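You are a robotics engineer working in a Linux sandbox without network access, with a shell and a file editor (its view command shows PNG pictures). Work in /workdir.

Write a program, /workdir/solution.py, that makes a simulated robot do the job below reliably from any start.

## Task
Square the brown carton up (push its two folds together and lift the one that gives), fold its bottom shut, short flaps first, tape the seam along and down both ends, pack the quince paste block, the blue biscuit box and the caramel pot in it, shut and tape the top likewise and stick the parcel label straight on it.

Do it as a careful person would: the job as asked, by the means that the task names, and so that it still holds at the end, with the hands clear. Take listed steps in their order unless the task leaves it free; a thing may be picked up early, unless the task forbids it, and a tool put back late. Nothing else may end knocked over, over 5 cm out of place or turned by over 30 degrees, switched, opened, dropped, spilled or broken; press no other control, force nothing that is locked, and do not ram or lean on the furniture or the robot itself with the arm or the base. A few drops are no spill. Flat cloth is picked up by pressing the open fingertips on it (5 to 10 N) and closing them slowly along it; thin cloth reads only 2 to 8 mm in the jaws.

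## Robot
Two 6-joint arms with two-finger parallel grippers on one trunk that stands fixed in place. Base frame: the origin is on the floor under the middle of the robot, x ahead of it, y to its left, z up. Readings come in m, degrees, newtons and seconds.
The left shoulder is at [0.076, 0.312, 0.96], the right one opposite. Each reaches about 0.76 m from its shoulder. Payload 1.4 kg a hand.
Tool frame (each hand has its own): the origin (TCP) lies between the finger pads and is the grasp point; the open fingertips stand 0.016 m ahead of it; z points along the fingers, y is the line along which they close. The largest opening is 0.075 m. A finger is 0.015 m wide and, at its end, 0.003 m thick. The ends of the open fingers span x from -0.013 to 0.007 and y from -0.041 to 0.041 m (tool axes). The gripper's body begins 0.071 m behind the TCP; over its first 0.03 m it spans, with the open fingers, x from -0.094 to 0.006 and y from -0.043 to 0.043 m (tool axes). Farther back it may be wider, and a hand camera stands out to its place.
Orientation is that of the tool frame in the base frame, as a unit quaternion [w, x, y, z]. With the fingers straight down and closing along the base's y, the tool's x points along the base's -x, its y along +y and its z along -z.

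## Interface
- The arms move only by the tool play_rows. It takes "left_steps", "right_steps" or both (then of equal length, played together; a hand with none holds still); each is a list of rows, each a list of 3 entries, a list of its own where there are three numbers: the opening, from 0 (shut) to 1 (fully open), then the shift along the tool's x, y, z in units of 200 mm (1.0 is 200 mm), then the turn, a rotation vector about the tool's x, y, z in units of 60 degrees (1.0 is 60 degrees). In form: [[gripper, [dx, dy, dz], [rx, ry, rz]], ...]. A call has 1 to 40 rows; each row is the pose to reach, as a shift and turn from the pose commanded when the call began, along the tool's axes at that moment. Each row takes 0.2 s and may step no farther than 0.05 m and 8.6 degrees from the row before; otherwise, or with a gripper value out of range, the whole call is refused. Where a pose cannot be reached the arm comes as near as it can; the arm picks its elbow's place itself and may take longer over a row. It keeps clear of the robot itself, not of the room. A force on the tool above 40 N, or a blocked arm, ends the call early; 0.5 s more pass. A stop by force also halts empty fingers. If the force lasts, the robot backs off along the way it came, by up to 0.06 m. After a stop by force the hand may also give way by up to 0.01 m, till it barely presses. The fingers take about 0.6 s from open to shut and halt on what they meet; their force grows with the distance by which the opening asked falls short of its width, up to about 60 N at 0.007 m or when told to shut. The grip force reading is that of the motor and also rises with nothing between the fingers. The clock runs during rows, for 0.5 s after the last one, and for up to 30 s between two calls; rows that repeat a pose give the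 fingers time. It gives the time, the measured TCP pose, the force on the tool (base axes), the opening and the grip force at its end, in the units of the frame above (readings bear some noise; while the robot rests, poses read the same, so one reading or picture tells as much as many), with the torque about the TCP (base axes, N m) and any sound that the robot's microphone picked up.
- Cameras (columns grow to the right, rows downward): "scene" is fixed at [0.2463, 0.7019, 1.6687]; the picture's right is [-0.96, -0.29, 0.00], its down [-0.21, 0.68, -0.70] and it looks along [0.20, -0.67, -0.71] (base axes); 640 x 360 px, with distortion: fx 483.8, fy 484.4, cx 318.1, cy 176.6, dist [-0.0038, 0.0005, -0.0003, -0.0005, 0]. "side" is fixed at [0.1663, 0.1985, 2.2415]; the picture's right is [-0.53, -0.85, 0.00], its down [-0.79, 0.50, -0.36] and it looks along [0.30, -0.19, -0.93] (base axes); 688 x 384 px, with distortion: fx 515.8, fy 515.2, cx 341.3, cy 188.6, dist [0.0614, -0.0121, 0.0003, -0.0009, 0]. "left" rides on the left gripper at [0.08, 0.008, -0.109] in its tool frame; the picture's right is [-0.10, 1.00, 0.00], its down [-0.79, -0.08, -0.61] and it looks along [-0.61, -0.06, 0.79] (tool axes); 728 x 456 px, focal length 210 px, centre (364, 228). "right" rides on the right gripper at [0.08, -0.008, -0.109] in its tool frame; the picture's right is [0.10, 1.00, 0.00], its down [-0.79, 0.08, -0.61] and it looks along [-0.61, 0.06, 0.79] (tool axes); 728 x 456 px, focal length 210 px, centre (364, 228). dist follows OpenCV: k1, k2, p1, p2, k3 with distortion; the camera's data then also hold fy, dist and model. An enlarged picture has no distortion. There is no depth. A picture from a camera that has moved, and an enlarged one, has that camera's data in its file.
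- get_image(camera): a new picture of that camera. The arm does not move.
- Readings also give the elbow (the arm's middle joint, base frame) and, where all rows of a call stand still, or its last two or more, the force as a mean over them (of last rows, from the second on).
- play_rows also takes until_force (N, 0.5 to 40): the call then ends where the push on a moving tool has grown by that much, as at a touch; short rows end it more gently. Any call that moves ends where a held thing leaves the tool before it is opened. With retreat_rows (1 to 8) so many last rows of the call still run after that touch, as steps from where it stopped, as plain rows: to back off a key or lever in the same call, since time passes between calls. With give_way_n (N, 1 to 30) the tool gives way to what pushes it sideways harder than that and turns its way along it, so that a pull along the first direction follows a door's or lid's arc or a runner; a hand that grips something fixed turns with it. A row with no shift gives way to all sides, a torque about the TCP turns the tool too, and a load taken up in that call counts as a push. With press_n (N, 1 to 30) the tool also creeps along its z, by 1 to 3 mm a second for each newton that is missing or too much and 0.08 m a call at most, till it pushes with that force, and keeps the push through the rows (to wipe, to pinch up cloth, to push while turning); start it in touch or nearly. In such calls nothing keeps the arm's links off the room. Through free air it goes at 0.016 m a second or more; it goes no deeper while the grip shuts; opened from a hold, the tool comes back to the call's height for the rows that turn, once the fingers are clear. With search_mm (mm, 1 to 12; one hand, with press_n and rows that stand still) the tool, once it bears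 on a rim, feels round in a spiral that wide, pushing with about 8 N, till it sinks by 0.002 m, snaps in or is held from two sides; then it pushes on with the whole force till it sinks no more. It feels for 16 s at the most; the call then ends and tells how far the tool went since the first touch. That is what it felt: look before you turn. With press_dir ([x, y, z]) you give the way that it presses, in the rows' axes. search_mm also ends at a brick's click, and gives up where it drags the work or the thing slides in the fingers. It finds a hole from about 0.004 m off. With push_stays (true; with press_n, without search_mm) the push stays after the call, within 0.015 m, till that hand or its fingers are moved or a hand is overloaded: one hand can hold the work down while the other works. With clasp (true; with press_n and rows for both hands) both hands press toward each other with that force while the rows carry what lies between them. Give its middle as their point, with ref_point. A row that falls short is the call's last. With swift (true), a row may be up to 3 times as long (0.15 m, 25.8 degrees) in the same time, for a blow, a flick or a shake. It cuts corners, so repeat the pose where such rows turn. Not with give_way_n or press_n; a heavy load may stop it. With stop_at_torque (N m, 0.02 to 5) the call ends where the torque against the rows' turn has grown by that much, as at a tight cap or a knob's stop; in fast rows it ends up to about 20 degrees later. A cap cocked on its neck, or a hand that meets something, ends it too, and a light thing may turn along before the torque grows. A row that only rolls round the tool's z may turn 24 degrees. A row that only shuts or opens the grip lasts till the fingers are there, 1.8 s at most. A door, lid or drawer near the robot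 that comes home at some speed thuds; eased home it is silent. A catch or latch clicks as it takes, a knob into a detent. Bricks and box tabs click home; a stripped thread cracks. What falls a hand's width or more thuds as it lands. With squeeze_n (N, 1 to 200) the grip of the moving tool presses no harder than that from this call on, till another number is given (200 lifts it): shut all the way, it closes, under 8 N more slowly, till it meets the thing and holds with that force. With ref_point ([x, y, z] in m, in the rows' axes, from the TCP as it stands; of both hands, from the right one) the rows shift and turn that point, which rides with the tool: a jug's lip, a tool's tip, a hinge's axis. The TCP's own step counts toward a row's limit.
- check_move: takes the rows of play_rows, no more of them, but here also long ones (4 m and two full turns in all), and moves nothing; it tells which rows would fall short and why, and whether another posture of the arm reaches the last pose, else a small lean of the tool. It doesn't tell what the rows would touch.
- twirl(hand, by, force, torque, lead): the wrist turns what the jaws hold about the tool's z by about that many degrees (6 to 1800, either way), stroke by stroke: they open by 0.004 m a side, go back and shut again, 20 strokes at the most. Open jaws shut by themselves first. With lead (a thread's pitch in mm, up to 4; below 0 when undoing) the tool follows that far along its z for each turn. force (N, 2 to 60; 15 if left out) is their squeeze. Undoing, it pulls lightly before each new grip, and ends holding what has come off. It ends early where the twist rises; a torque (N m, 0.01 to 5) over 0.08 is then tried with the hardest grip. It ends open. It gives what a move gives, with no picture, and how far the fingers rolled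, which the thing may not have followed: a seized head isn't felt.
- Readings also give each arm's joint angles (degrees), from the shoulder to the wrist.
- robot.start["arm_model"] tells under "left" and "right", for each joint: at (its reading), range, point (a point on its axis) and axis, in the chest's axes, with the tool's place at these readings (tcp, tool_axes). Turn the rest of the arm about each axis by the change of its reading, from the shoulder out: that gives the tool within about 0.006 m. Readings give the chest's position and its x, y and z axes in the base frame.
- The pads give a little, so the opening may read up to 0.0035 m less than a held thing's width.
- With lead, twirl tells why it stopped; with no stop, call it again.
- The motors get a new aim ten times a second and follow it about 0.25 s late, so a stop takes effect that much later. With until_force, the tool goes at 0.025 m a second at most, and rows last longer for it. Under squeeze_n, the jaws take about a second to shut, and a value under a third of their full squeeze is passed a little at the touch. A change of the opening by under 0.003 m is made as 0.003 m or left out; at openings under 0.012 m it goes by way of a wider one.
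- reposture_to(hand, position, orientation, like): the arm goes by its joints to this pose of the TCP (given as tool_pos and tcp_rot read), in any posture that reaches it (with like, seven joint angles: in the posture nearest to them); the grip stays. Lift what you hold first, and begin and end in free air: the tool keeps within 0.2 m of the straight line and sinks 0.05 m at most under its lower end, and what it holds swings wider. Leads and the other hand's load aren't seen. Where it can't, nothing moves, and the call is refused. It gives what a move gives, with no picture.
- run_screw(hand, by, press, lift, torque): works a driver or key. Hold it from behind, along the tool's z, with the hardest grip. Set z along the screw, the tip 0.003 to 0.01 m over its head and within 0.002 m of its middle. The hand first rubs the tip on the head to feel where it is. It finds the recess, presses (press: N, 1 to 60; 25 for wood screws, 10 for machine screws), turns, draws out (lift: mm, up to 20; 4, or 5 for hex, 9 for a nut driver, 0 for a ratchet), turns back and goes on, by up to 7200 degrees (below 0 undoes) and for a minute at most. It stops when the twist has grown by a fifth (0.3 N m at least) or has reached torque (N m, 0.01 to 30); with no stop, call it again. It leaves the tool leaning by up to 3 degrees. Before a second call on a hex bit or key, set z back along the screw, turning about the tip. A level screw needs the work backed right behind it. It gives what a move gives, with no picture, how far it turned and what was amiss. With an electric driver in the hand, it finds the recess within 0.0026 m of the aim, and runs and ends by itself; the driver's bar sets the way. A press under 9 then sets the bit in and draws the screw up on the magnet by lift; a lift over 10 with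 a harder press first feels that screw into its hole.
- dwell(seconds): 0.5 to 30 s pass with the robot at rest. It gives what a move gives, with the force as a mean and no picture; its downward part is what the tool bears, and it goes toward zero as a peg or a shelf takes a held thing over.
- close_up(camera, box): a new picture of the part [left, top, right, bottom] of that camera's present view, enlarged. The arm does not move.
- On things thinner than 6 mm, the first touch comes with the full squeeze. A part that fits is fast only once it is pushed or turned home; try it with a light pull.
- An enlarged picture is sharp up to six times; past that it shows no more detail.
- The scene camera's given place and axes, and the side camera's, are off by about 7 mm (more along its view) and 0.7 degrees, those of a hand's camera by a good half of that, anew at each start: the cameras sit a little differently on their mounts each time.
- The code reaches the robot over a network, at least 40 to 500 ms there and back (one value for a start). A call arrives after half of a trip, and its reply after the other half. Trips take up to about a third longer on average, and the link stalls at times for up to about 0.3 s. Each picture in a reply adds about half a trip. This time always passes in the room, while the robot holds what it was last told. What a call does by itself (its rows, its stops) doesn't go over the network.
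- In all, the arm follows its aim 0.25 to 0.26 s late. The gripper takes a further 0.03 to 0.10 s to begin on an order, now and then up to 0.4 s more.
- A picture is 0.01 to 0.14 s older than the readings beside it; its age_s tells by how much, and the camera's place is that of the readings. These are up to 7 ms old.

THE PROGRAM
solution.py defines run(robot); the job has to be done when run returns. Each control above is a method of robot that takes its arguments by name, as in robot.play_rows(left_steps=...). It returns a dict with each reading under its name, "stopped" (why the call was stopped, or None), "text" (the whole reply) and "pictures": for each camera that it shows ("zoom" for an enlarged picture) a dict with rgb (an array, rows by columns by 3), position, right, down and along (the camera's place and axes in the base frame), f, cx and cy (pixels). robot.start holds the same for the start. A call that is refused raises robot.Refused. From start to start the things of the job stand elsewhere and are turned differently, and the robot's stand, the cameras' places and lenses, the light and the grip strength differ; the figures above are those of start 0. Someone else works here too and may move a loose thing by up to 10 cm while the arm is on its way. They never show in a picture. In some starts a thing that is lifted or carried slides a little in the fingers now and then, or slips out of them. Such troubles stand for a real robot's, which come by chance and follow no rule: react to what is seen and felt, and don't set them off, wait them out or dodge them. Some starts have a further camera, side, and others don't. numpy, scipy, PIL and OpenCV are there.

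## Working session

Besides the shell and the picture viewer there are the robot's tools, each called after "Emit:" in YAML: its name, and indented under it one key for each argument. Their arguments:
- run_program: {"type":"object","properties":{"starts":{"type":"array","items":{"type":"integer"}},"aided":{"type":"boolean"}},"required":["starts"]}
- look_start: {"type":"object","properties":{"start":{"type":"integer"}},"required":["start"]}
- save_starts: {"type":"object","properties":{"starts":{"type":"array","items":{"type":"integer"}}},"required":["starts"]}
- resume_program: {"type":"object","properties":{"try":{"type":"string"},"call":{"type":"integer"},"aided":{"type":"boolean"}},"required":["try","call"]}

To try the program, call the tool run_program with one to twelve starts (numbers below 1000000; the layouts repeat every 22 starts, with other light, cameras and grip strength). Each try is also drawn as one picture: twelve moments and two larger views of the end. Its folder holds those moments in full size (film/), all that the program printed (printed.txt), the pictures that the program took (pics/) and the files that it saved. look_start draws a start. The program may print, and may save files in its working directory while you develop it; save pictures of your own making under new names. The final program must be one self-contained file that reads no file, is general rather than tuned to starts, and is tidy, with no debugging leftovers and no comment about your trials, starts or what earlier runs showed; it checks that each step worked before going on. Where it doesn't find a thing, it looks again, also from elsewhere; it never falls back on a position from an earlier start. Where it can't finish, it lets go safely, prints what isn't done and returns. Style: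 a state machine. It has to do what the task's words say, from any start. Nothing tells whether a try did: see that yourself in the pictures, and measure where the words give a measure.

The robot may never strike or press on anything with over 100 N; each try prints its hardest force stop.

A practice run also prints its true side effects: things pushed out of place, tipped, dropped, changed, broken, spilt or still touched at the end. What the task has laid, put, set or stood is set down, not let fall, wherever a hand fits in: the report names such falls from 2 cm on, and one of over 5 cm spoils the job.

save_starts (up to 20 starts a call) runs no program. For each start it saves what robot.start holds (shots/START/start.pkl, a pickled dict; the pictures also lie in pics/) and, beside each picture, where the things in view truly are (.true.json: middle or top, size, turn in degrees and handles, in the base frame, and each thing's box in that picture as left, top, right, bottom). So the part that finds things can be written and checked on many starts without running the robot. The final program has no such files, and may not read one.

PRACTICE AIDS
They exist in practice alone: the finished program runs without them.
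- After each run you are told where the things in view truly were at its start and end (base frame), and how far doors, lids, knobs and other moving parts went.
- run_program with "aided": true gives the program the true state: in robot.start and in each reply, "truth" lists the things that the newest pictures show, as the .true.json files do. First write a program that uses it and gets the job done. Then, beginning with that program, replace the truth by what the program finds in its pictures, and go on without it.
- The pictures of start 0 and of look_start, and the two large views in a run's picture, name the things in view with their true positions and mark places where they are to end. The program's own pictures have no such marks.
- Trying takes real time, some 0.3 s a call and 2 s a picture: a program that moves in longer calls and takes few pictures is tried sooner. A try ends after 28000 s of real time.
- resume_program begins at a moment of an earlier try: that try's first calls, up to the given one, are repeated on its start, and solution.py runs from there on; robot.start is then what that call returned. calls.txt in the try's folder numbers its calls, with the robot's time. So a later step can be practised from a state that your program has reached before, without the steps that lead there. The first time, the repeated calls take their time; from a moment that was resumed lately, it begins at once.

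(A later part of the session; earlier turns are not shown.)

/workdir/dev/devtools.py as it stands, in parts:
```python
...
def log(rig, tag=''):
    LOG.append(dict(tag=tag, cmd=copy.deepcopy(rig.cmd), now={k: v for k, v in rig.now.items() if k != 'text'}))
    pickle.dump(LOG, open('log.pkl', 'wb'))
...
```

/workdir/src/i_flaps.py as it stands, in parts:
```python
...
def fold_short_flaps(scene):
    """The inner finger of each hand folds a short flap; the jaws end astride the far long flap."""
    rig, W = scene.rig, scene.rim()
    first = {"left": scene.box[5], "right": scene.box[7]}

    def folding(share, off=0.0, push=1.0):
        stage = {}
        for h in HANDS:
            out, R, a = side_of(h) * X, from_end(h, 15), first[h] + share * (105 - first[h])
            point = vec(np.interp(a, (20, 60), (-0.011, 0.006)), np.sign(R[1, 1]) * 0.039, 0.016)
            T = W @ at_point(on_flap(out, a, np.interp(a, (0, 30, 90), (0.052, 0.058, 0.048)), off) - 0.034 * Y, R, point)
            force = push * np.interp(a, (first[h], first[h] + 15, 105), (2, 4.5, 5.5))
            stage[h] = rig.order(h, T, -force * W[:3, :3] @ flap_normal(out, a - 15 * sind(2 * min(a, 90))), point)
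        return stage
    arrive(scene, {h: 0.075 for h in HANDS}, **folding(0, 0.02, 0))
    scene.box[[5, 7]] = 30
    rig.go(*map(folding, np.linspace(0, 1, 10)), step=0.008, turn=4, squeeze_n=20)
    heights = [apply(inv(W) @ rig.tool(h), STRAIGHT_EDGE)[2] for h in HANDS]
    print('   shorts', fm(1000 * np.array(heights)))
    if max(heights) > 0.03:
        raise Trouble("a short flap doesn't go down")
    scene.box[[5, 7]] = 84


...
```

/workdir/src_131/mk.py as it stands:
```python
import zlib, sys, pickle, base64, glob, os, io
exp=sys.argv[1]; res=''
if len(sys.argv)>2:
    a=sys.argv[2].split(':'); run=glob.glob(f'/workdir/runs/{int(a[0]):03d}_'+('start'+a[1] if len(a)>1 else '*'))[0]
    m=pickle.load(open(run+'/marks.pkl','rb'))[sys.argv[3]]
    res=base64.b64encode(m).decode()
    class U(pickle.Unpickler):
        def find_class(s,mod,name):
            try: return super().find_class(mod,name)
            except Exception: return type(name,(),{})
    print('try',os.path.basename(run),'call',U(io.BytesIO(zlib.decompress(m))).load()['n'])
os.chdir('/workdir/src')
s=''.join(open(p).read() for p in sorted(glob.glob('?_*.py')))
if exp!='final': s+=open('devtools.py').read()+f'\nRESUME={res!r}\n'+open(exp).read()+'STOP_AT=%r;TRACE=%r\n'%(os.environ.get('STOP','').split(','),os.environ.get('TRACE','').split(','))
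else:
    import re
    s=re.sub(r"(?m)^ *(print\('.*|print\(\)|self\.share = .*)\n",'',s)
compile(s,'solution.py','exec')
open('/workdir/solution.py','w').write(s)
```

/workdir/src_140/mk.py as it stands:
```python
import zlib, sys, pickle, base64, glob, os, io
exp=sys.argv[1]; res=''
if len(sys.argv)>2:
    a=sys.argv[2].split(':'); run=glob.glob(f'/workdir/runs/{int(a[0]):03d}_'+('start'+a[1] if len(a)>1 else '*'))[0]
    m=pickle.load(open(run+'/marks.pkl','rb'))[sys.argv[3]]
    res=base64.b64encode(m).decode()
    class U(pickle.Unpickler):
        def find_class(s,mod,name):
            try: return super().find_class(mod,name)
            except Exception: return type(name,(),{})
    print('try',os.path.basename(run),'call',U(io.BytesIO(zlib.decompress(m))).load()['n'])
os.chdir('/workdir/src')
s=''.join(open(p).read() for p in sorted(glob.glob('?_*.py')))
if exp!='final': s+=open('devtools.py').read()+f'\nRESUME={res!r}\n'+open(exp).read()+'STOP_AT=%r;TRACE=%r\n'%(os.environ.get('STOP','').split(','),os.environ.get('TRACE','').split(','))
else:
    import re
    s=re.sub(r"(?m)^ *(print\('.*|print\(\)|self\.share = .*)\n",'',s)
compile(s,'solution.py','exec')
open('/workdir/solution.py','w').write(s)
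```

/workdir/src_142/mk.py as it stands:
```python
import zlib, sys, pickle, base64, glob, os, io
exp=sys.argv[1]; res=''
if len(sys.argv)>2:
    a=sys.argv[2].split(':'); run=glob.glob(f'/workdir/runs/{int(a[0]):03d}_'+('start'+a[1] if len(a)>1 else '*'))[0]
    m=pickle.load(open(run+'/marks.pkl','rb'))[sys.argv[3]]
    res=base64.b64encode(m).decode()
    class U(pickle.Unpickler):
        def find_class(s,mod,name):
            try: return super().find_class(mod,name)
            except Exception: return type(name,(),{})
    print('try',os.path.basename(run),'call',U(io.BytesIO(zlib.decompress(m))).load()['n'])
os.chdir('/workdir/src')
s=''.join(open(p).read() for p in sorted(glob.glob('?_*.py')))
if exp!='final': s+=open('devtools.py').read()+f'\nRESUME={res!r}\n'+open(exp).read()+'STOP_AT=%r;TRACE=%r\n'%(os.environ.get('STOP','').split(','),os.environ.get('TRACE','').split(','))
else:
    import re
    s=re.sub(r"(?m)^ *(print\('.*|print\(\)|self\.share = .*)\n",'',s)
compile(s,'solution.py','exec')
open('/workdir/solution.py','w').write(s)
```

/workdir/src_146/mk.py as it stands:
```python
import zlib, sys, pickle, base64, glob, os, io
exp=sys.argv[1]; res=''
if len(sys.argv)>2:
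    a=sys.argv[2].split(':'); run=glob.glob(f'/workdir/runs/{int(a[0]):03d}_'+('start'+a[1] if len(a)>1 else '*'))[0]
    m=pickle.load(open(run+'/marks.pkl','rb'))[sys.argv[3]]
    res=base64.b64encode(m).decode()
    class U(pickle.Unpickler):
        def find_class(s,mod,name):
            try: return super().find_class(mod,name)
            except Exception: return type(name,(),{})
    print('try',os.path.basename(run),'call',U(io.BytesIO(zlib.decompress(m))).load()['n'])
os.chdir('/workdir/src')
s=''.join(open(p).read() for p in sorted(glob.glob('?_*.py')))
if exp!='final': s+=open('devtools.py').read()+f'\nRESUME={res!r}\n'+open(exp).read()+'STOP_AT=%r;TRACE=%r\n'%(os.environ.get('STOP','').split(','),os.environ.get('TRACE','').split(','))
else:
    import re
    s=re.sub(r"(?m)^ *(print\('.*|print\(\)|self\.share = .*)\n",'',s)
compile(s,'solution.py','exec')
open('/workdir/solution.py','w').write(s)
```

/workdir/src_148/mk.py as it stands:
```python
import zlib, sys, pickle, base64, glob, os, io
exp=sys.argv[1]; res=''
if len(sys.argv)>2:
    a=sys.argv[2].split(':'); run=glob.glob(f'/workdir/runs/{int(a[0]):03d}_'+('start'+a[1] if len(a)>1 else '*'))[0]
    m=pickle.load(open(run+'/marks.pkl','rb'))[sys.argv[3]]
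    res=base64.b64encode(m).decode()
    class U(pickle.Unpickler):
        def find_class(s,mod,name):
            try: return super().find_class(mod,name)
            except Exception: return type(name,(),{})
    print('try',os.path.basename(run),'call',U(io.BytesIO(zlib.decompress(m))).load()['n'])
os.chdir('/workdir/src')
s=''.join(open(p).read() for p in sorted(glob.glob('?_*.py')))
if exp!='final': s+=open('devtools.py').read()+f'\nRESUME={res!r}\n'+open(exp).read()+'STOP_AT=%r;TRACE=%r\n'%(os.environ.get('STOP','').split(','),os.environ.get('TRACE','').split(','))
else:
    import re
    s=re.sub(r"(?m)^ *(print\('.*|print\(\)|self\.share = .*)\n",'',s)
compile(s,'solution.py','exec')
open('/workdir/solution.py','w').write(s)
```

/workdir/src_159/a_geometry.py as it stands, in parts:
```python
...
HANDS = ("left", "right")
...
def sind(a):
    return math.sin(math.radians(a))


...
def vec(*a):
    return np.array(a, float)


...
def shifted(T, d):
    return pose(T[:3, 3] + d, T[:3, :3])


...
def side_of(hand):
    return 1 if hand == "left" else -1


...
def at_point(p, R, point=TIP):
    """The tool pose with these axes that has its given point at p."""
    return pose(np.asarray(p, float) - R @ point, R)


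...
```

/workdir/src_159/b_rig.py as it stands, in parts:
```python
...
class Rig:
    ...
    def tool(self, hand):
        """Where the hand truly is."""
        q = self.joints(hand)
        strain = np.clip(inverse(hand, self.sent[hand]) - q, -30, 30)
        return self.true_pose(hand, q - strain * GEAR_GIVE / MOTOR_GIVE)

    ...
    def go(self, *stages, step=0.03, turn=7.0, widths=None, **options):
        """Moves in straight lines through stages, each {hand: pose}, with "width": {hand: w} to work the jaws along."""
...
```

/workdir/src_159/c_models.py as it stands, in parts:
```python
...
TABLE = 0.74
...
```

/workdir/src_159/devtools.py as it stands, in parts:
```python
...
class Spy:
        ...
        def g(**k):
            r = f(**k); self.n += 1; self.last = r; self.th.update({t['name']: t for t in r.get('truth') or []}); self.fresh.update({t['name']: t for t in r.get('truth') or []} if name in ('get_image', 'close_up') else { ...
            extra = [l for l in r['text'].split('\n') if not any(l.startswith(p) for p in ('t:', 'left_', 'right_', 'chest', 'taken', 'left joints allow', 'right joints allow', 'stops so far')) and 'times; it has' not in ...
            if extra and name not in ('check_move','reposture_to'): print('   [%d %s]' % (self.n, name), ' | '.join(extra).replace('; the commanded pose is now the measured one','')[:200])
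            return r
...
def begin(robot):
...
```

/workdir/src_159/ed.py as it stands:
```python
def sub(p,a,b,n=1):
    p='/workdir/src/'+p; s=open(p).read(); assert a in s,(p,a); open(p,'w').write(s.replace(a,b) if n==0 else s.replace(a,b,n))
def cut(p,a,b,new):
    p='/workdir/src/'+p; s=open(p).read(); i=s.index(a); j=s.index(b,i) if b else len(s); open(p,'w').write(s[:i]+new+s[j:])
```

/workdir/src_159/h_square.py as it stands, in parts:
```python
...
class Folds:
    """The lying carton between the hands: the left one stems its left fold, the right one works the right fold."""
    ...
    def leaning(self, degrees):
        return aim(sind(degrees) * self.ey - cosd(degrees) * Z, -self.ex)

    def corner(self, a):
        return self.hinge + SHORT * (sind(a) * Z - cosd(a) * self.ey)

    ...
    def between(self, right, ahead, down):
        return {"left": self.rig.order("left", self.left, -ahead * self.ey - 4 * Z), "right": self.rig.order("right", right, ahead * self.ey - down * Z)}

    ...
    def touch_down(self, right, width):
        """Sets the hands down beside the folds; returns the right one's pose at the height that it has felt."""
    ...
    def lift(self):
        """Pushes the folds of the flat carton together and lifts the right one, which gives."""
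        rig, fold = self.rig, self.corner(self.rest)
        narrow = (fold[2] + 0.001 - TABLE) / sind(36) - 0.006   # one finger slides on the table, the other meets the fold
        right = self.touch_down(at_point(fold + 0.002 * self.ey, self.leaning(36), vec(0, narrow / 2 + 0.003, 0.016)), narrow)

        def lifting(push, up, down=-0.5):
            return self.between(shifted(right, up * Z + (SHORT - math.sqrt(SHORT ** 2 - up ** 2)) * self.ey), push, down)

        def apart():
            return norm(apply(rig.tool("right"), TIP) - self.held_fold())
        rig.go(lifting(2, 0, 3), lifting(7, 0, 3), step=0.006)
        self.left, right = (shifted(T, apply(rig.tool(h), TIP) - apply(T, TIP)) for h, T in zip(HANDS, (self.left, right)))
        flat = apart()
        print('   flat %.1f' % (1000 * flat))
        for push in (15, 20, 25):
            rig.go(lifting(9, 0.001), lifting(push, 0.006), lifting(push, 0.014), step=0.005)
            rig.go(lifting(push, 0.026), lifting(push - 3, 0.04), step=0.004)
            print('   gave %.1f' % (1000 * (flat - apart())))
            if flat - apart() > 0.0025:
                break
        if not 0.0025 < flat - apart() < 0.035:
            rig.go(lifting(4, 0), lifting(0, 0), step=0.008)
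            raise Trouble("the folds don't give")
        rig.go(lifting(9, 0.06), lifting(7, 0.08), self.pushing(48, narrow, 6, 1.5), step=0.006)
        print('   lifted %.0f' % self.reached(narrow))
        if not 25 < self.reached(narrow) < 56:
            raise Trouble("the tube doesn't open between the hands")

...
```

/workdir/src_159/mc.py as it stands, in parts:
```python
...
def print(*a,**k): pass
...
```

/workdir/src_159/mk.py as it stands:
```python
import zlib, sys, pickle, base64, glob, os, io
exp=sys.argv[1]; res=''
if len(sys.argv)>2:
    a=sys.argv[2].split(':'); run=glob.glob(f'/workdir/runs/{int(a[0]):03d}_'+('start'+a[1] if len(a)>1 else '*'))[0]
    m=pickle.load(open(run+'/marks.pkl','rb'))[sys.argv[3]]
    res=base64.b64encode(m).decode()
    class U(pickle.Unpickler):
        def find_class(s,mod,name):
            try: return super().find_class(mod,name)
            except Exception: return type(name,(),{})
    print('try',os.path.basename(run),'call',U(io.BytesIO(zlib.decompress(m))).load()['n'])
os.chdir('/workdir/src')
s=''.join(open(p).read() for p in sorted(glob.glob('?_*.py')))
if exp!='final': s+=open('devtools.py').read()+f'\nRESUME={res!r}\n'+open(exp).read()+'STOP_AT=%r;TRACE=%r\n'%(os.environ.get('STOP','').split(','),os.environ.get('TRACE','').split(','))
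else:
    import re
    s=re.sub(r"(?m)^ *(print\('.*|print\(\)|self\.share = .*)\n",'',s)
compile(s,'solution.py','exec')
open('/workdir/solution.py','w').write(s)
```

Emit:
resume_program:
  try: "161_start234"
  call: 138
  aided: true

```text
start 234: the program ran to its end; ended at 171 s after 5 calls; force stops 0; side effects: none; picture: runs/162_start234/film.png
truly, at the start (base frame, m): brown carton middle [0.475, -0.18, 0.742], turned -90.0 degrees; quince paste block middle [0.586, 0.156, 0.758], turned 172.0 degrees; brown carton inside top [0.43, -0.18, 0.813], turned -90.0 degrees; blue biscuit box middle [0.396, 0.177, 0.761], turned 178.0 degrees; caramel pot middle [0.63, -0.091, 0.764], turned -176.0 degrees; parcel label middle [0.665, 0.01, 0.815], turned -90.0 degrees; brown carton front bottom flap middle [0.389, -0.18, 0.742], turned to 0.0 degrees (shut 90.0, open 0.0); brown carton left bottom flap middle [0.393, -0.145, 0.748], turned to 0.0 degrees (shut 90.0, open 0.0); brown carton back bottom flap middle [0.389, -0.32, 0.751], turned to 0.0 degrees (shut 90.0, open 0.0); brown carton left wall middle [0.475, -0.145, 0.748], turned to 2.0 degrees (shut 90.0, open 0.0); brown carton back wall middle [0.475, -0.32, 0.751], turned to 178.0 degrees (shut 90.0, open 0.0); brown carton left top flap middle [0.557, -0.145, 0.748], turned to 0.0 degrees (shut 90.0, open 0.0); brown carton front top flap middle [0.561, -0.18, 0.742], turned to 0.0 degrees (shut 90.0, open 0.0); brown carton back top flap middle [0.561, -0.32, 0.751], turned to 0.0 degrees (shut 90.0, open 0.0); label feeder middle [0.691, 0.01, 0.777], turned -90.0 degrees; red tape gun middle [0.514, -0.566, 0.769], turned 10.0 degrees
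truly, at the end (base frame, m): brown carton middle [0.466, -0.053, 0.742], turned -88.0 degrees; quince paste block middle [0.413, 0.336, 0.758], turned 180.0 degrees; brown carton inside top [0.422, -0.055, 0.813], turned -88.0 degrees; blue biscuit box middle [0.536, 0.317, 0.761], turned 179.0 degrees; caramel pot middle [0.343, 0.255, 0.764], turned -145.0 degrees; parcel label middle [0.665, 0.01, 0.815], turned -90.0 degrees; brown carton left wall middle [0.465, -0.018, 0.748], turned to 2.0 degrees (shut 90.0, open 0.0); brown carton right wall middle [0.473, -0.228, 0.744], turned to 2.0 degrees (shut 90.0, open 0.0); brown carton left top flap middle [0.547, -0.015, 0.748], turned to 0.0 degrees (shut 90.0, open 0.0); brown carton right bottom flap middle [0.391, -0.231, 0.744], turned to -0.0 degrees (shut 90.0, open 0.0); brown carton left bottom flap middle [0.382, -0.021, 0.748], turned to 0.0 degrees (shut 90.0, open 0.0); brown carton back wall middle [0.472, -0.193, 0.751], turned to 178.0 degrees (shut 90.0, open 0.0); brown carton front top flap middle [0.552, -0.049, 0.742], turned to 0.0 degrees (shut 90.0, open 0.0); brown carton back top flap middle [0.558, -0.189, 0.751], turned to 0.0 degrees (shut 90.0, open 0.0); brown carton back bottom flap middle [0.385, -0.196, 0.751], turned to 0.0 degrees (shut 90.0, open 0.0); brown carton front bottom flap middle [0.38, -0.056, 0.742], turned to 0.0 degrees (shut 90.0, open 0.0)
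truly, parts that move: brown carton front bottom flap turns from 90 (shut) to 0 (open) degrees: 0 at the start, 0 to 0 on the way, 0 at the end; brown carton left bottom flap turns from 90 (shut) to 0 (open) degrees: 0 at the start, 0 to 0 on the way, 0 at the end; brown carton back bottom flap turns from 90 (shut) to 0 (open) degrees: 0 at the start, 0 to 0 on the way, 0 at the end; brown carton left wall turns from 90 (shut) to 0 (open) degrees: 2 at the start, 2 to 2 on the way, 2 at the end; brown carton back wall turns from 90 (shut) to 0 (open) degrees: 178 at the start, 178 to 178 on the way, 178 at the end; brown carton left top flap turns from 90 (shut) to 0 (open) degrees: 0 at the start, 0 to 0 on the way, 0 at the end; brown carton front top flap turns from 90 (shut) to 0 (open) degrees: 0 at the start, 0 to 0 on the way, 0 at the end; brown carton back top flap turns from 90 (shut) to 0 (open) degrees: 0 at the start, 0 to 0 on the way, 0 at the end
139 l(458,81,807)cmd(457,80,805)(16.3,45.1,90.3,25.1,56.6,18.8)o0.0g0(-2,2,1)
   confirm (-0,-1,0) 0.86 (-0,-1,0) 0.85
143 l(459,81,757)cmd(457,80,747)(16.2,52.0,91.0,17.4,56.5,18.8)o0.0g0(-1,1,4)
```

```bash
cd /workdir/src; cat > xt.py <<'E'
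import builtins
def run(robot):
    scene,rig,extra=begin(robot)
    scene.confirm_carton=lambda h:None
    rng=np.random.default_rng(0)
    for step in (0.006,0.009,0.003):
        out=[]
        for k in range(12):
            folds=Folds(scene); fold=folds.corner(folds.rest)
            narrow = (fold[2] + 0.001 - TABLE) / sind(36) - 0.006
            try:
                right=folds.touch_down(at_point(fold + 0.002 * folds.ey, folds.leaning(36), vec(0, narrow / 2 + 0.003, 0.016)), narrow)
                rig.go(folds.between(right,2,3),folds.between(right,7,3),step=step)
                out.append('%.0f'%(1000*rig.tool('left')[1,3]))
            except Trouble as e: out.append(str(e)[11:24]+str(e)[62:73]+'%.0f'%(1000*rig.tool('left')[1,3]))
            rig.go({h:shifted(rig.tool(h),side_of(h)*0.015*Y+0.03*Z) for h in HANDS},step=0.01)
            scene.tube[1]=-0.127+rng.uniform(-0.004,0.004)
        builtins.print('RESULT',step,out)
E
python3 mk.py xt.py 161:234 square138
```

```text
try 161_start234 call 138
```

Emit:
resume_program:
  try: "161_start234"
  call: 138

```text
start 234: the program ran to its end; ended at 514 s after 144 calls; force stops 0; side effects: none; picture: runs/163_start234/film.png
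truly, at the start (base frame, m): brown carton middle [0.475, -0.18, 0.742], turned -90.0 degrees; quince paste block middle [0.586, 0.156, 0.758], turned 172.0 degrees; brown carton inside top [0.43, -0.18, 0.813], turned -90.0 degrees; blue biscuit box middle [0.396, 0.177, 0.761], turned 178.0 degrees; caramel pot middle [0.63, -0.091, 0.764], turned -176.0 degrees; parcel label middle [0.665, 0.01, 0.815], turned -90.0 degrees; brown carton front bottom flap middle [0.389, -0.18, 0.742], turned to 0.0 degrees (shut 90.0, open 0.0); brown carton left bottom flap middle [0.393, -0.145, 0.748], turned to 0.0 degrees (shut 90.0, open 0.0); brown carton back bottom flap middle [0.389, -0.32, 0.751], turned to 0.0 degrees (shut 90.0, open 0.0); brown carton left wall middle [0.475, -0.145, 0.748], turned to 2.0 degrees (shut 90.0, open 0.0); brown carton back wall middle [0.475, -0.32, 0.751], turned to 178.0 degrees (shut 90.0, open 0.0); brown carton left top flap middle [0.557, -0.145, 0.748], turned to 0.0 degrees (shut 90.0, open 0.0); brown carton front top flap middle [0.561, -0.18, 0.742], turned to 0.0 degrees (shut 90.0, open 0.0); brown carton back top flap middle [0.561, -0.32, 0.751], turned to 0.0 degrees (shut 90.0, open 0.0); label feeder middle [0.691, 0.01, 0.777], turned -90.0 degrees; red tape gun middle [0.514, -0.566, 0.769], turned 10.0 degrees
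truly, at the end (base frame, m): brown carton middle [0.333, -0.066, 0.742], turned -89.0 degrees; quince paste block middle [0.413, 0.336, 0.758], turned 180.0 degrees; brown carton inside top [0.289, -0.066, 0.813], turned -89.0 degrees; blue biscuit box middle [0.536, 0.317, 0.761], turned 179.0 degrees; caramel pot middle [0.343, 0.255, 0.764], turned -145.0 degrees; parcel label middle [0.665, 0.01, 0.815], turned -90.0 degrees; brown carton right top flap middle [0.418, -0.24, 0.744], turned to -0.1 degrees (shut 90.0, open 0.0); brown carton left top flap middle [0.415, -0.029, 0.748], turned to -0.5 degrees (shut 90.0, open 0.0); brown carton back top flap middle [0.421, -0.204, 0.75], turned to 0.2 degrees (shut 90.0, open 0.0); brown carton front top flap middle [0.419, -0.065, 0.742], turned to -0.0 degrees (shut 90.0, open 0.0); brown carton right wall middle [0.335, -0.241, 0.744], turned to 2.0 degrees (shut 90.0, open 0.0); brown carton left wall middle [0.333, -0.03, 0.748], turned to 2.0 degrees (shut 90.0, open 0.0); brown carton back wall middle [0.335, -0.205, 0.751], turned to 178.0 degrees (shut 90.0, open 0.0); brown carton left bottom flap middle [0.25, -0.031, 0.748], turned to 0.2 degrees (shut 90.0, open 0.0); label feeder middle [0.691, 0.01, 0.777], turned -90.0 degrees; brown carton back bottom flap middle [0.248, -0.206, 0.75], turned to 0.1 degrees (shut 90.0, open 0.0)
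truly, parts that move: brown carton front bottom flap turns from 90 (shut) to 0 (open) degrees: 0 at the start, 0 to 0.3 on the way, 0.3 at the end; brown carton left bottom flap turns from 90 (shut) to 0 (open) degrees: 0 at the start, 0 to 0.2 on the way, 0.2 at the end; brown carton back bottom flap turns from 90 (shut) to 0 (open) degrees: 0 at the start, 0 to 0.1 on the way, 0.1 at the end; brown carton left wall turns from 90 (shut) to 0 (open) degrees: 2 at the start, 2 to 2 on the way, 2 at the end; brown carton back wall turns from 90 (shut) to 0 (open) degrees: 178 at the start, 178 to 178 on the way, 178 at the end; brown carton left top flap turns from 90 (shut) to 0 (open) degrees: 0 at the start, -0.7 to 0.4 on the way, -0.5 at the end; brown carton front top flap turns from 90 (shut) to 0 (open) degrees: 0 at the start, -0.1 to 0.2 on the way, -0 at the end; brown carton back top flap turns from 90 (shut) to 0 (open) degrees: 0 at the start, 0 to 0.6 on the way, 0.2 at the end
RESULT 0.006 ['62', '60', '59', '55', '57', '65', '63', '64', '59', '60', '61', '58']
RESULT 0.009 ['52', '61', '53', '57', '53', '62', '59', '54', '59', '35', '36', '39']
RESULT 0.003 ['39', '40', '38', '42', '41', '38', '39', '40', '36', '36', '39', '39']
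```

```bash
cd /workdir/src; python3 - <<'E'
import glob,re,os
rows=[]
for d in sorted(glob.glob('/workdir/runs/1[0-9][0-9]_*')):
    if not os.path.exists(d+'/log.txt'): continue
    L=open(d+'/log.txt').read().split('\n'); last=None; top=False; n=0
    for l in L:
        m=re.match(r'\s+box (\(.*?\)) e (\(.*?\))',l)
        if m: last=[eval(g.replace('nan','999')) for g in m.groups()]
        if l.startswith('MARK flare'): top=True; n=0
        if l.startswith('MARK first_flaps') and last:
            if n==0: rows.append((top,os.path.basename(d),last[0][5],last[1][5],last[0][7],last[1][7]))
            n+=1
import numpy as np
for top in (False,True):
    a=np.array([r[2:] for r in rows if r[0]==top and max(r[2:])<900],float); print(top,len(a))
    for k in range(4): print(np.percentile(a[:,k],[0,2,10,50,90,98,100]).round())
E
```

```text
False 104
[ 0.  0.  0.  0.  0.  0. 80.]
[-6. -5. -4. -2.  2.  3.  5.]
[ 0.  0.  0.  0.  0.  0. 84.]
[-7. -6. -5.  0.  3.  4.  5.]
True 94
[-40. -39. -38. -36. -34. -34. -33.]
[-6. -4. -2.  0.  3.  6. 37.]
[-41. -40. -39. -38. -35. -33. -32.]
[-2. -2. -1.  0.  4.  6. 11.]
```

```bash
cd /workdir/src; sed -n 83,150p /workdir/runs/161_start234/log.txt | grep -v "^$" | cut -c1-190; sed -n '/^def pack(/,$p' k_pack.py; grep -n "SQUEEZE\|def lift_good\|def take" ?_*.py; sed -n '/^def take/,/^def put/p' g_goods.py | head -90
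```

```text
MARK pack367 t549
   confirm (0,2,-1) 0.85 (0,-0,-0) 0.84
   grip c (1,1,3) 0.68 T(6,-4,2)tilt4
   down (-0,-0,1)
   box (428,8,89,90,0,-40,-1,-33) e (-4,-2,0,-0,-0,2,-2,3)  a0.97
   goods c(-66,-5,-72)y-56 t0
MARK pack391 t579
   [403 play_rows] heard: thud | stopped in row 15 (left hand): the held thing left the tool
   at trouble L p(505,126,974) e(-0,-0,0) 0.0d F(6,-3,3) o19.1 | R p(315,-338,1095) e(0,0,0) 0.0d F(1,-0,1) o0.0
 T: sq89.9 bb=90 fb=90 lt=-33 rb=90 rt=-40 p(428,8,792) x(-0.00,-0.00,1.00) y(-0.01,-1.00,-0.00)
pack: stopped in row 15 (left hand): the held thing left the tool; the commanded pose is now the measured one
MARK recover413 t610
   B(524,191,-41)e(-5,1,1) Q(409,337,-180)e(-4,1,0)
   box (428,8,89,90,0,-40,-1,-33) e (-5,-0,0,-0,-0,3,-1,1)  a0.96
   goods c(-66,-5,-72)y-56 t0
MARK bring429 t615
   confirm (1,-0,-0) 0.92 (1,0,-0) 0.93
   carry b (600,335,-60) 0.02
   grip b (-4,-1,-9) 0.77 T(-3,-8,0)tilt2
   box (426,-78,90,90,0,-40,-1,-33) e (-4,-1,0,0,0,2,0,2)  a0.97
   goods c(-66,-5,-72)y-56 t0
MARK place469 t662
   confirm (0,0,-0) 0.95 (0,0,-0) 0.95
   box (427,11,89,90,0,-40,-1,-33) e (-4,-2,0,-0,-0,-1,-2,3)  a0.97
   goods c(-66,-5,-72)y-56 t0
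MARK pack483 t680
   confirm (1,4,0) 0.90 (1,4,0) 0.90
   grip b (0,1,3) 0.82 T(-0,-2,5)tilt7
   down (-0,-2,-2)
   box (427,11,89,90,0,-40,-1,-33) e (-4,-2,0,-0,0,-0,-2,3)  a0.96
   goods c(-66,-5,-72)y-56 t0 b(27,-5,-75)y-0 t3
MARK pack506 t714
   [516 play_rows] stopped in row 9 (left hand): the held thing left the tool
   at trouble L p(405,333,964) e(0,-0,0) 0.0d F(-4,0,-1) o22.0 | R p(314,-336,1095) e(-0,-0,-0) 0.0d F(-1,0,-1) o29.7
 T: sq89.9 bb=90 fb=90 lt=-33 rb=90 rt=-40 p(427,11,792) x(-0.00,-0.00,1.00) y(-0.01,-1.00,-0.00)
pack: stopped in row 9 (left hand): the held thing left the tool; the commanded pose is now the measured one
MARK recover526 t741
   Q(408,335,-181)e(-4,1,0)
   box (427,11,89,90,0,-40,-1,-33) e (-5,-1,0,-0,-0,0,-2,2)  a0.97
   goods c(-66,-5,-72)y-56 t0 b(27,-5,-75)y-0 t3
MARK pack536 t744
   [543 play_rows] stopped in row 7 (left hand): the held thing left the tool
   at trouble L p(406,333,916) e(0,-0,-0) 0.0d F(-2,-0,-1) o22.0 | R p(313,-337,1095) e(0,-0,-0) 0.0d F(-0,0,-1) o44.7
 T: sq89.9 bb=90 fb=90 lt=-33 rb=90 rt=-40 p(427,11,792) x(-0.00,-0.00,1.00) y(-0.01,-1.00,-0.00)
pack: stopped in row 7 (left hand): the held thing left the tool; the commanded pose is now the measured one
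MARK recover553 t768
   Q(407,334,-182)e(-4,1,0)
   box (427,11,89,90,0,-40,-1,-33) e (-5,-1,0,-0,-0,1,-2,1)  a0.97
   goods c(-66,-5,-72)y-56 t0 b(27,-5,-75)y-0 t3
MARK pack563 t771
   [572 play_rows] stopped in row 8 (left hand): the held thing left the tool
   at trouble L p(403,331,955) e(-0,-0,-0) 0.0d F(3,0,0) o39.8 | R p(315,-335,1097) e(0,0,-0) 0.0d F(0,-1,1) o59.6
 T: sq89.9 bb=90 fb=90 lt=-33 rb=90 rt=-40 p(427,11,792) x(-0.00,-0.00,1.00) y(-0.01,-1.00,-0.00)
pack: stopped in row 8 (left hand): the held thing left the tool; the commanded pose is now the measured one
MARK recover582 t796
   Q(407,332,-183)e(-3,0,0)
   box (427,11,89,90,0,-40,-1,-33) e (-5,-1,0,-0,-0,2,-1,2)  a0.97
   goods c(-66,-5,-72)y-56 t0 b(27,-5,-75)y-0 t3
MARK pack592 t799
   confirm (2,0,0) 0.84 (2,-0,0) 0.83
   grip q (1,1,3) 0.83 T(1,-1,4)tilt5
   down (-5,-1,-1)
   box (427,11,89,90,0,-40,-1,-33) e (-5,-2,0,-0,-1,2,-1,3)  a0.96
   goods c(-66,-5,-72)y-56 t0 b(27,-5,-75)y-0 t3 q(23,-3,-36)y-0 t3
def pack(scene, name):
    """Sets a thing down at its place in the carton; it comes from the table, or from where it has fallen in."""
    rig, (along, level), G = scene.rig, PACKING[name], goods_grip(name, PACKING_TILT[name])
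    E = scene.rim() @ pose((along, 0, 2 * CARD - HIGH + level))

    def above(height):
        """The hand's pose with the thing so high over its place; higher up it keeps nearer to the middle."""
        return rig.eased("left", E @ pose((-along * np.interp(height + level, (0.02, 0.12), (0, 0.45)), 0, height)) @ G)
    over = above(0.19 - level)
    if name in scene.places:
        S, _ = take_goods(scene, name, lambda place: next(iter(grasps(rig, name, place, [PACKING_TILT[name]], surroundings(scene, name))), None))
        rig.travel(carrying=True, left=[*[rig.eased("left", shifted(S @ G, up * Z)) for up in (0.04, 0.12, 0.2)], over])
        scene.confirm_carton(["left"])
        G = present_grip(rig, name, G)
        rig.move("left", above(0.17 - level), above(0.125 - level), above(0.075 - level), above(0.018), step=0.015, carrying=True)
    else:
        rig.travel({"left": 0.075}, left=[rig.eased("left", shifted(over, 0.06 * Z)), over])
        S = take_again(scene, name, G)
        if S is None:
            print(f"The {name} stays as it has fallen into the carton.")
            return
        rig.move("left", rig.eased("left", shifted(S @ G, (E[2, 3] - S[2, 3] + 0.04) * Z)), above(0.04), above(0.018), step=0.015, carrying=True)
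    rig.settle(left=above(0.018))
    rig.move("left", shifted(rig.cmd["left"], -0.021 * Z), step=0.008)
    print('   down', fm(1000 * (inv(E) @ rig.tool("left") @ inv(G))[:3, 3]))
    if rig.opening("left") < KINDS[name].size[1] / 2:
        raise Trouble(f"the {name} has slipped out")
    if (inv(E) @ rig.tool("left") @ inv(G))[2, 3] > 0.016:
        raise Trouble(f"the {name} doesn't go down into the carton")
    scene.put_back["left"] = None
    scene.places.pop(name, None)
    rig.jaws(left=0.072)
    rig.move("left", above(0.05), above(0.125 - level), over, step=0.02)
g_goods.py:7:GOODS_SQUEEZE = 12
g_goods.py:138:def take(scene, hand, name, choose, thickness, squeeze):
g_goods.py:149:def take_goods(scene, name, choose):
g_goods.py:150:    S, G = take(scene, "left", name, choose, KINDS[name].size[1], GOODS_SQUEEZE)
h_square.py:103:    def take_up(self):
k_pack.py:112:def take_again(scene, name, G):
k_pack.py:129:    rig.jaws(GOODS_SQUEEZE, left=0)
def take(scene, hand, name, choose, thickness, squeeze):
    rig = scene.rig
    S, G = hover(scene, hand, name, choose, opening_for(thickness))
    rig.move(hand, *[rig.eased(hand, shifted(S @ G, up * Z)) for up in (0.04, 0.025)], S @ G, step=0.015)
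    rig.settle(within=0.003, **{hand: S @ G})
    rig.jaws(squeeze, **{hand: 0})
    if not 0.76 * thickness < rig.opening(hand) < thickness + 0.005:
        raise Trouble(f"the {name} is not in the jaws")
    return S, G


def take_goods(scene, name, choose):
    S, G = take(scene, "left", name, choose, KINDS[name].size[1], GOODS_SQUEEZE)

    def put_back():
        scene.rig.travel(carrying=True, left=scene.rig.eased("left", shifted(S @ G, 0.2 * Z)))
        set_down(scene, name, S, G, 0.06)
    scene.put_back["left"] = put_back
    return S, G


def present_grip(rig, name, G):
    """The grip as the hand's camera shows it, since a thing may slide in the jaws."""
    kind, T = KINDS[name], rig.tool("left") @ inv(G)
    if rig.opening("left") < kind.size[1] / 2:
        raise Trouble(f"the {name} has slipped out")
    shifts = (np.linspace(-1, 1, 41) * kind.size[0] / 4, (-0.001, 0, 0.001), np.arange(-0.015, 0.007, 0.003))
    slid, plain = best_shift(rig.look("left"), [part[0][0] for part in kind.at(np.eye(4))], T, shifts)
    print('   grip', name[0], fm(1000 * slid), '%.2f' % plain, true_slide(rig, name, T))
    return pose(-slid * (1, 0, 1)) @ G if plain > 0.4 else G


def lower(scene, name, E, G, lift):
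    """Lowers a thing from so high over the place E till it stands; returns the hand's pose."""
    rig = scene.rig
    P = E @ present_grip(rig, name, G)
    rig.move("left", *[rig.eased("left", shifted(P, up * Z)) for up in (lift, 0.015)], step=0.015, carrying=True)
    rig.settle(left=shifted(P, 0.015 * Z))
    rig.move("left", shifted(rig.cmd["left"], -0.018 * Z), step=0.01)
    scene.put_back["left"] = None
    scene.places[name] = vec(*E[:2, 3], heading(E[:3, 0]))
    return P


def set_down(scene, name, E, G, lift):
    rig, P = scene.rig, lower(scene, name, E, G, lift)
    rig.jaws(left=0.075)
    rig.move("left", *[rig.eased("left", shifted(P, up * Z)) for up in (0.04, 0.12)])
    if not scene.see(name, [rig.look("left")]):
        scene.seek(name)


def carrying_way(scene, name, S, E, G):
    """A thing's frames from S to E and how high to lift it: low, round the other things, or else over them."""
    rig, blocks, shift = scene.rig, surroundings(scene, name), (E - S)[:3, 3]
    roll = rig.motors("left", E @ G)[5] - rig.motors("left", S @ G)[5]
    turn = roll + wrap(heading(E[:3, 0]) - heading(S[:3, 0]) - roll)
    ways = [[shifted(S, s * shift + bow * sind(180 * s) * toward(heading(shift) + 90)) @ placed(0, 0, 0, s * turn) for s in np.linspace(0, 1, 13)]
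            for bow in sorted(np.linspace(-0.18, 0.18, 13), key=abs)]
    for way in ways:
        if all(scene.support(T[:2, 3]) > 0.02 and clearance(T, footprint(name), blocks) > 0.014
               and clearance(shifted(T @ G, 0.015 * Z), OPEN_HAND, blocks) > 0.005 and low_room(rig, T @ G) > 0 for T in way[1:]):
            return way, 0.02
    return ways[0], 0.07


def carry(scene, name, suits):
    """Takes a thing and carries it over the best free spot that suits(spot, its frame, grip).

    Returns the spot's frame, the grip and the height, or None if there is no such way."""
    rig, plan = scene.rig, {}

    def choose(place):
        for S, G in grasps(rig, name, place, CARRYING_TILTS, surroundings(scene, name))[:6]:
            plan["spot"] = next((spot for spot in free_spots(scene, name, G) if suits(spot, S, G)), None)
            if plan["spot"] is not None:
                return S, G
        return None
    if choose(scene.places[name]) is None:
        return None
    S, G = take_goods(scene, name, choose)
    way, lift = carrying_way(scene, name, S, on_table(plan["spot"]), G)
    print('   carry', name[0], fm(plan["spot"] * (1000, 1000, 1)), lift)
    rig.move("left", *[rig.eased("left", shifted(T @ G, lift * Z)) for T in way], carrying=True)
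    return way[-1], G, lift


def set_aside(scene, name, for_packing):
    """Sets a thing beside the work area; tells whether it had a way to do so."""
    held = carry(scene, name, lambda spot, S, G: not for_packing or ready(scene, name, spot, 1))
```

```bash
cd /workdir/runs; for d in $(ls -d {09,1}[0-9]*_start*); do f=$d/log.txt; [ -f $f ] || f=$d/printed.txt; r=$(grep -h "^\(pack\|bring\|clear\|label\|tape\|stand\|turn\): .*\(left the tool\|slipped\)" $f | sed 's/stopped in row //; s/ (.* hand).*//; s/ has slipped.*//' | tr '\n' ';'); [ -n "$r" ] && echo "${d/_start/:} $r"; done | tr '\n' ' ' | cut -c1-4500; echo; sed -n 508,518p 161_start234/calls.txt | tr '\n' ';'; sed -n 594,604p 161_start234/calls.txt | tr '\n' ';'; grep -n "def goods_grip" -A10 ../src/g_goods.py; grep -n "PACKING_TILT =" ../src/*.py
```

```text
090:10 clear: 9;clear: 18; 095:24 tape: the gun;tape: the gun; 095:31 tape: the gun;tape: the gun;tape: the gun; 095:36 tape: the gun;tape: the gun; 095:39 pack: 6; 095:43 tape: 5; 097:26 tape: 8;pack: 10; 097:35 tape: 16; 097:42 pack: 8; 097:56 label: 10;label: 6;label: 6; 099:56 label: 14;label: 14;label: 12; 100:48 pack: 6;tape: the gun; 118:118 tape: 10;pack: 10;tape: 8; 118:119 clear: 13;tape: the gun; 118:120 tape: the gun; 118:121 tape: the gun; 118:123 pack: 6; 128:124 pack: 6; 128:132 clear: 5; 130:137 tape: the gun; 133:161 pack: 6;pack: 7; 133:167 tape: 6; 133:168 tape: 8; 140:182 pack: 9; 143:188 pack: 6; 147:198 tape: 11; 159:223 tape: the gun; 159:226 tape: 9; 159:227 pack: 6; 161:228 tape: 15; 161:229 pack: 8; 161:234 pack: 15;pack: 9;pack: 7;pack: 8; 

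508 716.1 s get_image;509 717.4 s play_rows;510 718.1 s play_rows;511 718.9 s play_rows;512 719.6 s play_rows;513 719.7 s get_image;514 721.4 s play_rows;515 724.5 s play_rows;516 727.9 s play_rows;517 727.9 s get_image;518 729.5 s dwell;594 802.2 s get_image;595 803.4 s play_rows;596 803.4 s get_image;597 805.0 s play_rows;598 808.1 s play_rows;599 812.7 s play_rows;600 812.7 s close_up;601 812.8 s get_image;602 813.0 s get_image;603 816.2 s play_rows;604 817.0 s play_rows;10:def goods_grip(name, tilt):
11-    """The left hand's pose over a thing's place: it closes across the thing and leans along it."""
12-    return at_point((0, 0, KINDS[name].size[2] - 0.024), rot(Y, -tilt) @ aim(-Z, X))
13-
14-
15-def opening_for(thickness):
16-    return float(np.clip(thickness + 0.025, 0.057, 0.075))
17-
18-
19-def footprint(name):
20-    """A thing's outline as balls."""
../src/g_goods.py:5:PACKING_TILT = {QUINCE: 0, BISCUITS: 0, POT: -30}
```

```bash
cd /workdir/src; grep -n "^HANDS" a_geometry.py; PYTHONPATH=. python3 - <<'E'
from ed import *
sub('h_square.py','rig.go(lifting(2, 0, 3), lifting(7, 0, 3), step=0.006)','rig.go(lifting(2, 0, 3), lifting(7, 0, 3), step=0.0025)')
sub('i_flaps.py','''    first = {"left": scene.box[5], "right": scene.box[7]}
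''','''    first = {"left": scene.box[5], "right": scene.box[7]}
    if not scene.legs:                  # the top flaps have been flared for packing
        first = {h: a if a > 10 else min(a, -30) for h, a in first.items()}
''')
E
python3 mk.py final; python3 lint.py; wc /workdir/solution.py; cp /workdir/solution.py /workdir/solution_164.py; rm -rf /workdir/src_164; cp -r /workdir/src /workdir/src_164
```

```text
16:HANDS = ("left", "right")
unused globals []
attrs only stored []
lines 2683 longest 178 over140 26 triple 0
never loaded []
  2683  17352 133908 /workdir/solution.py
```

Emit:
run_program:
  starts: [239,240,241,242,243,244,245,246,247,248,249,250]

```text
start 239: the program ran to its end; ended at 1077 s after 529 calls; force stops 0; side effects: none; picture: runs/164_start239/film.png
truly, at the start (base frame, m): brown carton middle [0.425, -0.08, 0.742], turned -90.0 degrees; quince paste block middle [0.511, 0.296, 0.758], turned -148.0 degrees; brown carton inside top [0.38, -0.08, 0.813], turned -90.0 degrees; blue biscuit box middle [0.32, 0.164, 0.761], turned 138.0 degrees; caramel pot middle [0.375, 0.326, 0.764], turned -109.0 degrees; parcel label middle [0.615, 0.11, 0.815], turned -90.0 degrees; brown carton left bottom flap middle [0.343, -0.045, 0.748], turned to 0.0 degrees (shut 90.0, open 0.0); brown carton front bottom flap middle [0.339, -0.08, 0.742], turned to 0.0 degrees (shut 90.0, open 0.0); brown carton left wall middle [0.425, -0.045, 0.748], turned to 2.0 degrees (shut 90.0, open 0.0); brown carton back bottom flap middle [0.339, -0.22, 0.751], turned to 0.0 degrees (shut 90.0, open 0.0); brown carton right bottom flap middle [0.343, -0.255, 0.744], turned to -0.0 degrees (shut 90.0, open 0.0); brown carton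 back wall middle [0.425, -0.22, 0.751], turned to 178.0 degrees (shut 90.0, open 0.0); brown carton left top flap middle [0.507, -0.045, 0.748], turned to 0.0 degrees (shut 90.0, open 0.0); brown carton right wall middle [0.425, -0.255, 0.744], turned to 2.0 degrees (shut 90.0, open 0.0); brown carton front top flap middle [0.511, -0.08, 0.742], turned to 0.0 degrees (shut 90.0, open 0.0); brown carton back top flap middle [0.511, -0.22, 0.751], turned to 0.0 degrees (shut 90.0, open 0.0)
truly, at the end (base frame, m): brown carton middle [0.493, -0.14, 0.792], turned -13.0 degrees; quince paste block middle [0.498, -0.216, 0.806], turned -12.0 degrees; brown carton inside top [0.477, -0.21, 0.748], turned -13.0 degrees; blue biscuit box middle [0.509, -0.218, 0.768], turned -14.0 degrees; caramel pot middle [0.417, -0.199, 0.771], turned 133.0 degrees; parcel label middle [0.485, -0.183, 0.845], turned -103.0 degrees; brown carton left top flap middle [0.408, -0.194, 0.839], turned to 89.9 degrees (shut 90.0, open 0.0); brown carton back top flap middle [0.47, -0.245, 0.843], turned to 90.2 degrees (shut 90.0, open 0.0); brown carton back wall middle [0.462, -0.28, 0.792], turned to 90.4 degrees (shut 90.0, open 0.0); brown carton left wall middle [0.374, -0.187, 0.792], turned to 89.6 degrees (shut 90.0, open 0.0); brown carton front top flap middle [0.485, -0.175, 0.843], turned to 90.2 degrees (shut 90.0, open 0.0); brown carton right top flap middle [0.547, -0.226, 0.839], turned to 89.9 degrees (shut 90.0, open 0.0); red tape gun middle [0.461, -0.469, 0.769], turned 10.0 degrees; brown carton left bottom flap middle [0.408, -0.194, 0.745], turned to 89.7 degrees (shut 90.0, open 0.0); brown carton back bottom flap middle [0.47, -0.245, 0.742], turned to 90.0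 degrees (shut 90.0, open 0.0); brown carton right wall middle [0.582, -0.234, 0.792], turned to 89.6 degrees (shut 90.0, open 0.0)
truly, parts that move: brown carton left bottom flap turns from 90 (shut) to 0 (open) degrees: 0 at the start, 0 to 117.4 on the way, 89.7 at the end; brown carton front bottom flap turns from 90 (shut) to 0 (open) degrees: 0 at the start, -0.8 to 90.4 on the way, 90 at the end; brown carton left wall turns from 90 (shut) to 0 (open) degrees: 2 at the start, 2 to 135 on the way, 89.6 at the end; brown carton back bottom flap turns from 90 (shut) to 0 (open) degrees: 0 at the start, -12.7 to 90.3 on the way, 90 at the end; brown carton right bottom flap turns from 90 (shut) to 0 (open) degrees: -0 at the start, -0 to 117.2 on the way, 89.7 at the end; brown carton back wall turns from 90 (shut) to 0 (open) degrees: 178 at the start, 45 to 178 on the way, 90.4 at the end; brown carton left top flap turns from 90 (shut) to 0 (open) degrees: 0 at the start, -77.3 to 117.1 on the way, 89.9 at the end; brown carton right wall turns from 90 (shut) to 0 (open) degrees: 2 at the start, 2 to 135 on the way, 89.6 at the end
The job is done.

start 240: the program ran to its end; ended at 885 s after 545 calls; force stops 0; side effects: none; picture: runs/164_start240/film.png
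truly, at the start (base frame, m): brown carton middle [0.493, -0.135, 0.742], turned -85.0 degrees; quince paste block middle [0.351, 0.084, 0.758], turned -114.0 degrees; brown carton inside top [0.448, -0.139, 0.813], turned -85.0 degrees; blue biscuit box middle [0.494, 0.097, 0.761], turned 32.0 degrees; caramel pot middle [0.385, 0.242, 0.764], turned -4.0 degrees; parcel label middle [0.63, 0.049, 0.815], turned -114.0 degrees; brown carton front bottom flap middle [0.407, -0.143, 0.742], turned to 0.0 degrees (shut 90.0, open 0.0); brown carton left bottom flap middle [0.407, -0.108, 0.748], turned to 0.0 degrees (shut 90.0, open 0.0); brown carton back bottom flap middle [0.42, -0.282, 0.751], turned to 0.0 degrees (shut 90.0, open 0.0); brown carton right bottom flap middle [0.427, -0.317, 0.744], turned to -0.0 degrees (shut 90.0, open 0.0); brown carton left wall middle [0.489, -0.1, 0.748], turned to 2.0 degrees (shut 90.0, open 0.0); brown carton back wall middle [0.506, -0.274, 0.751], turned to 178.0 degrees (shut 90.0, open 0.0); brown carton right wall middle [0.509, -0.309, 0.744], turned to 2.0 degrees (shut 90.0, open 0.0); brown carton left top flap middle [0.571, -0.092, 0.748], turned to 0.0 degrees (shut 90.0, open 0.0); brown carton front top flap middle [0.579, -0.127, 0.742], turned to 0.0 degrees (shut 90.0, open 0.0); brown carton back top flap middle [0.592, -0.266, 0.751], turned to 0.0 degrees (shut 90.0, open 0.0)
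truly, at the end (base frame, m): brown carton middle [0.504, -0.101, 0.792], turned -9.0 degrees; quince paste block middle [0.514, -0.173, 0.806], turned 172.0 degrees; brown carton inside top [0.494, -0.172, 0.748], turned -9.0 degrees; blue biscuit box middle [0.524, -0.174, 0.768], turned 171.0 degrees; caramel pot middle [0.434, -0.163, 0.771], turned -106.0 degrees; parcel label middle [0.499, -0.142, 0.845], turned -98.0 degrees; brown carton left top flap middle [0.424, -0.162, 0.839], turned to 89.9 degrees (shut 90.0, open 0.0); brown carton back top flap middle [0.489, -0.208, 0.843], turned to 90.2 degrees (shut 90.0, open 0.0); brown carton back wall middle [0.484, -0.244, 0.792], turned to 90.3 degrees (shut 90.0, open 0.0); brown carton left wall middle [0.388, -0.157, 0.792], turned to 89.7 degrees (shut 90.0, open 0.0); brown carton front top flap middle [0.499, -0.137, 0.843], turned to 90.3 degrees (shut 90.0, open 0.0); brown carton right top flap middle [0.564, -0.183, 0.839], turned to 89.9 degrees (shut 90.0, open 0.0); red tape gun middle [0.451, -0.512, 0.769], turned 5.0 degrees; brown carton left bottom flap middle [0.424, -0.162, 0.745], turned to 89.7 degrees (shut 90.0, open 0.0); brown carton back bottom flap middle [0.489, -0.208, 0.742], turned to 90.0 degrees (shut 90.0, open 0.0); brown carton right wall middle [0.6, -0.189, 0.792], turned to 89.7 degrees (shut 90.0, open 0.0)
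truly, parts that move: brown carton front bottom flap turns from 90 (shut) to 0 (open) degrees: 0 at the start, -1.4 to 90.4 on the way, 90 at the end; brown carton left bottom flap turns from 90 (shut) to 0 (open) degrees: 0 at the start, 0 to 117.7 on the way, 89.7 at the end; brown carton back bottom flap turns from 90 (shut) to 0 (open) degrees: 0 at the start, -12.4 to 90.4 on the way, 90 at the end; brown carton right bottom flap turns from 90 (shut) to 0 (open) degrees: -0 at the start, -0 to 117.6 on the way, 89.7 at the end; brown carton left wall turns from 90 (shut) to 0 (open) degrees: 2 at the start, 2 to 135 on the way, 89.7 at the end; brown carton back wall turns from 90 (shut) to 0 (open) degrees: 178 at the start, 45 to 178 on the way, 90.3 at the end; brown carton right wall turns from 90 (shut) to 0 (open) degrees: 2 at the start, 2 to 135 on the way, 89.7 at the end; brown carton left top flap turns from 90 (shut) to 0 (open) degrees: 0 at the start, -76.3 to 117.3 on the way, 89.9 at the end
clear: stopped in row 5 (left hand): the held thing left the tool; the commanded pose is now the measured one
The job is done.

start 241: the program ran to its end; ended at 932 s after 565 calls; force stops 0; side effects: none; picture: runs/164_start241/film.png
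truly, at the start (base frame, m): brown carton middle [0.455, -0.134, 0.742], turned -63.0 degrees; quince paste block middle [0.389, 0.071, 0.758], turned 145.0 degrees; brown carton inside top [0.415, -0.154, 0.813], turned -63.0 degrees; blue biscuit box middle [0.535, 0.156, 0.761], turned 152.0 degrees; caramel pot middle [0.389, 0.191, 0.764], turned -143.0 degrees; parcel label middle [0.668, 0.186, 0.815], turned -100.0 degrees; brown carton left bottom flap middle [0.366, -0.14, 0.748], turned to 0.0 degrees (shut 90.0, open 0.0); brown carton front bottom flap middle [0.378, -0.173, 0.742], turned to 0.0 degrees (shut 90.0, open 0.0); brown carton left wall middle [0.439, -0.103, 0.748], turned to 2.0 degrees (shut 90.0, open 0.0); brown carton left top flap middle [0.513, -0.065, 0.748], turned to 0.0 degrees (shut 90.0, open 0.0); brown carton back bottom flap middle [0.441, -0.298, 0.751], turned to 0.0 degrees (shut 90.0, open 0.0); brown carton front top flap middle [0.532, -0.095, 0.742], turned to 0.0 degrees (shut 90.0, open 0.0); brown carton back wall middle [0.518, -0.259, 0.751], turned to 178.0 degrees (shut 90.0, open 0.0); brown carton back top flap middle [0.595, -0.22, 0.751], turned to 0.0 degrees (shut 90.0, open 0.0)
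truly, at the end (base frame, m): brown carton middle [0.494, -0.109, 0.792], turned -9.0 degrees; quince paste block middle [0.506, -0.185, 0.806], turned -8.0 degrees; brown carton inside top [0.483, -0.18, 0.748], turned -9.0 degrees; blue biscuit box middle [0.515, -0.185, 0.768], turned -8.0 degrees; caramel pot middle [0.422, -0.173, 0.771], turned -159.0 degrees; parcel label middle [0.488, -0.153, 0.845], turned -98.0 degrees; brown carton left top flap middle [0.413, -0.169, 0.839], turned to 89.9 degrees (shut 90.0, open 0.0); brown carton back top flap middle [0.478, -0.216, 0.843], turned to 90.2 degrees (shut 90.0, open 0.0); brown carton back wall middle [0.473, -0.251, 0.792], turned to 90.3 degrees (shut 90.0, open 0.0); brown carton left wall middle [0.378, -0.164, 0.792], turned to 89.7 degrees (shut 90.0, open 0.0); brown carton front top flap middle [0.489, -0.144, 0.843], turned to 90.2 degrees (shut 90.0, open 0.0); brown carton right top flap middle [0.554, -0.191, 0.839], turned to 89.9 degrees (shut 90.0, open 0.0); brown carton left bottom flap middle [0.413, -0.169, 0.745], turned to 89.7 degrees (shut 90.0, open 0.0); brown carton back bottom flap middle [0.478, -0.216, 0.742], turned to 90.0 degrees (shut 90.0, open 0.0); brown carton right wall middle [0.589, -0.197, 0.792], turned to 89.7 degrees (shut 90.0, open 0.0); brown carton front bottom flap middle [0.489, -0.144, 0.742], turned to 90.0 degrees (shut 90.0, open 0.0)
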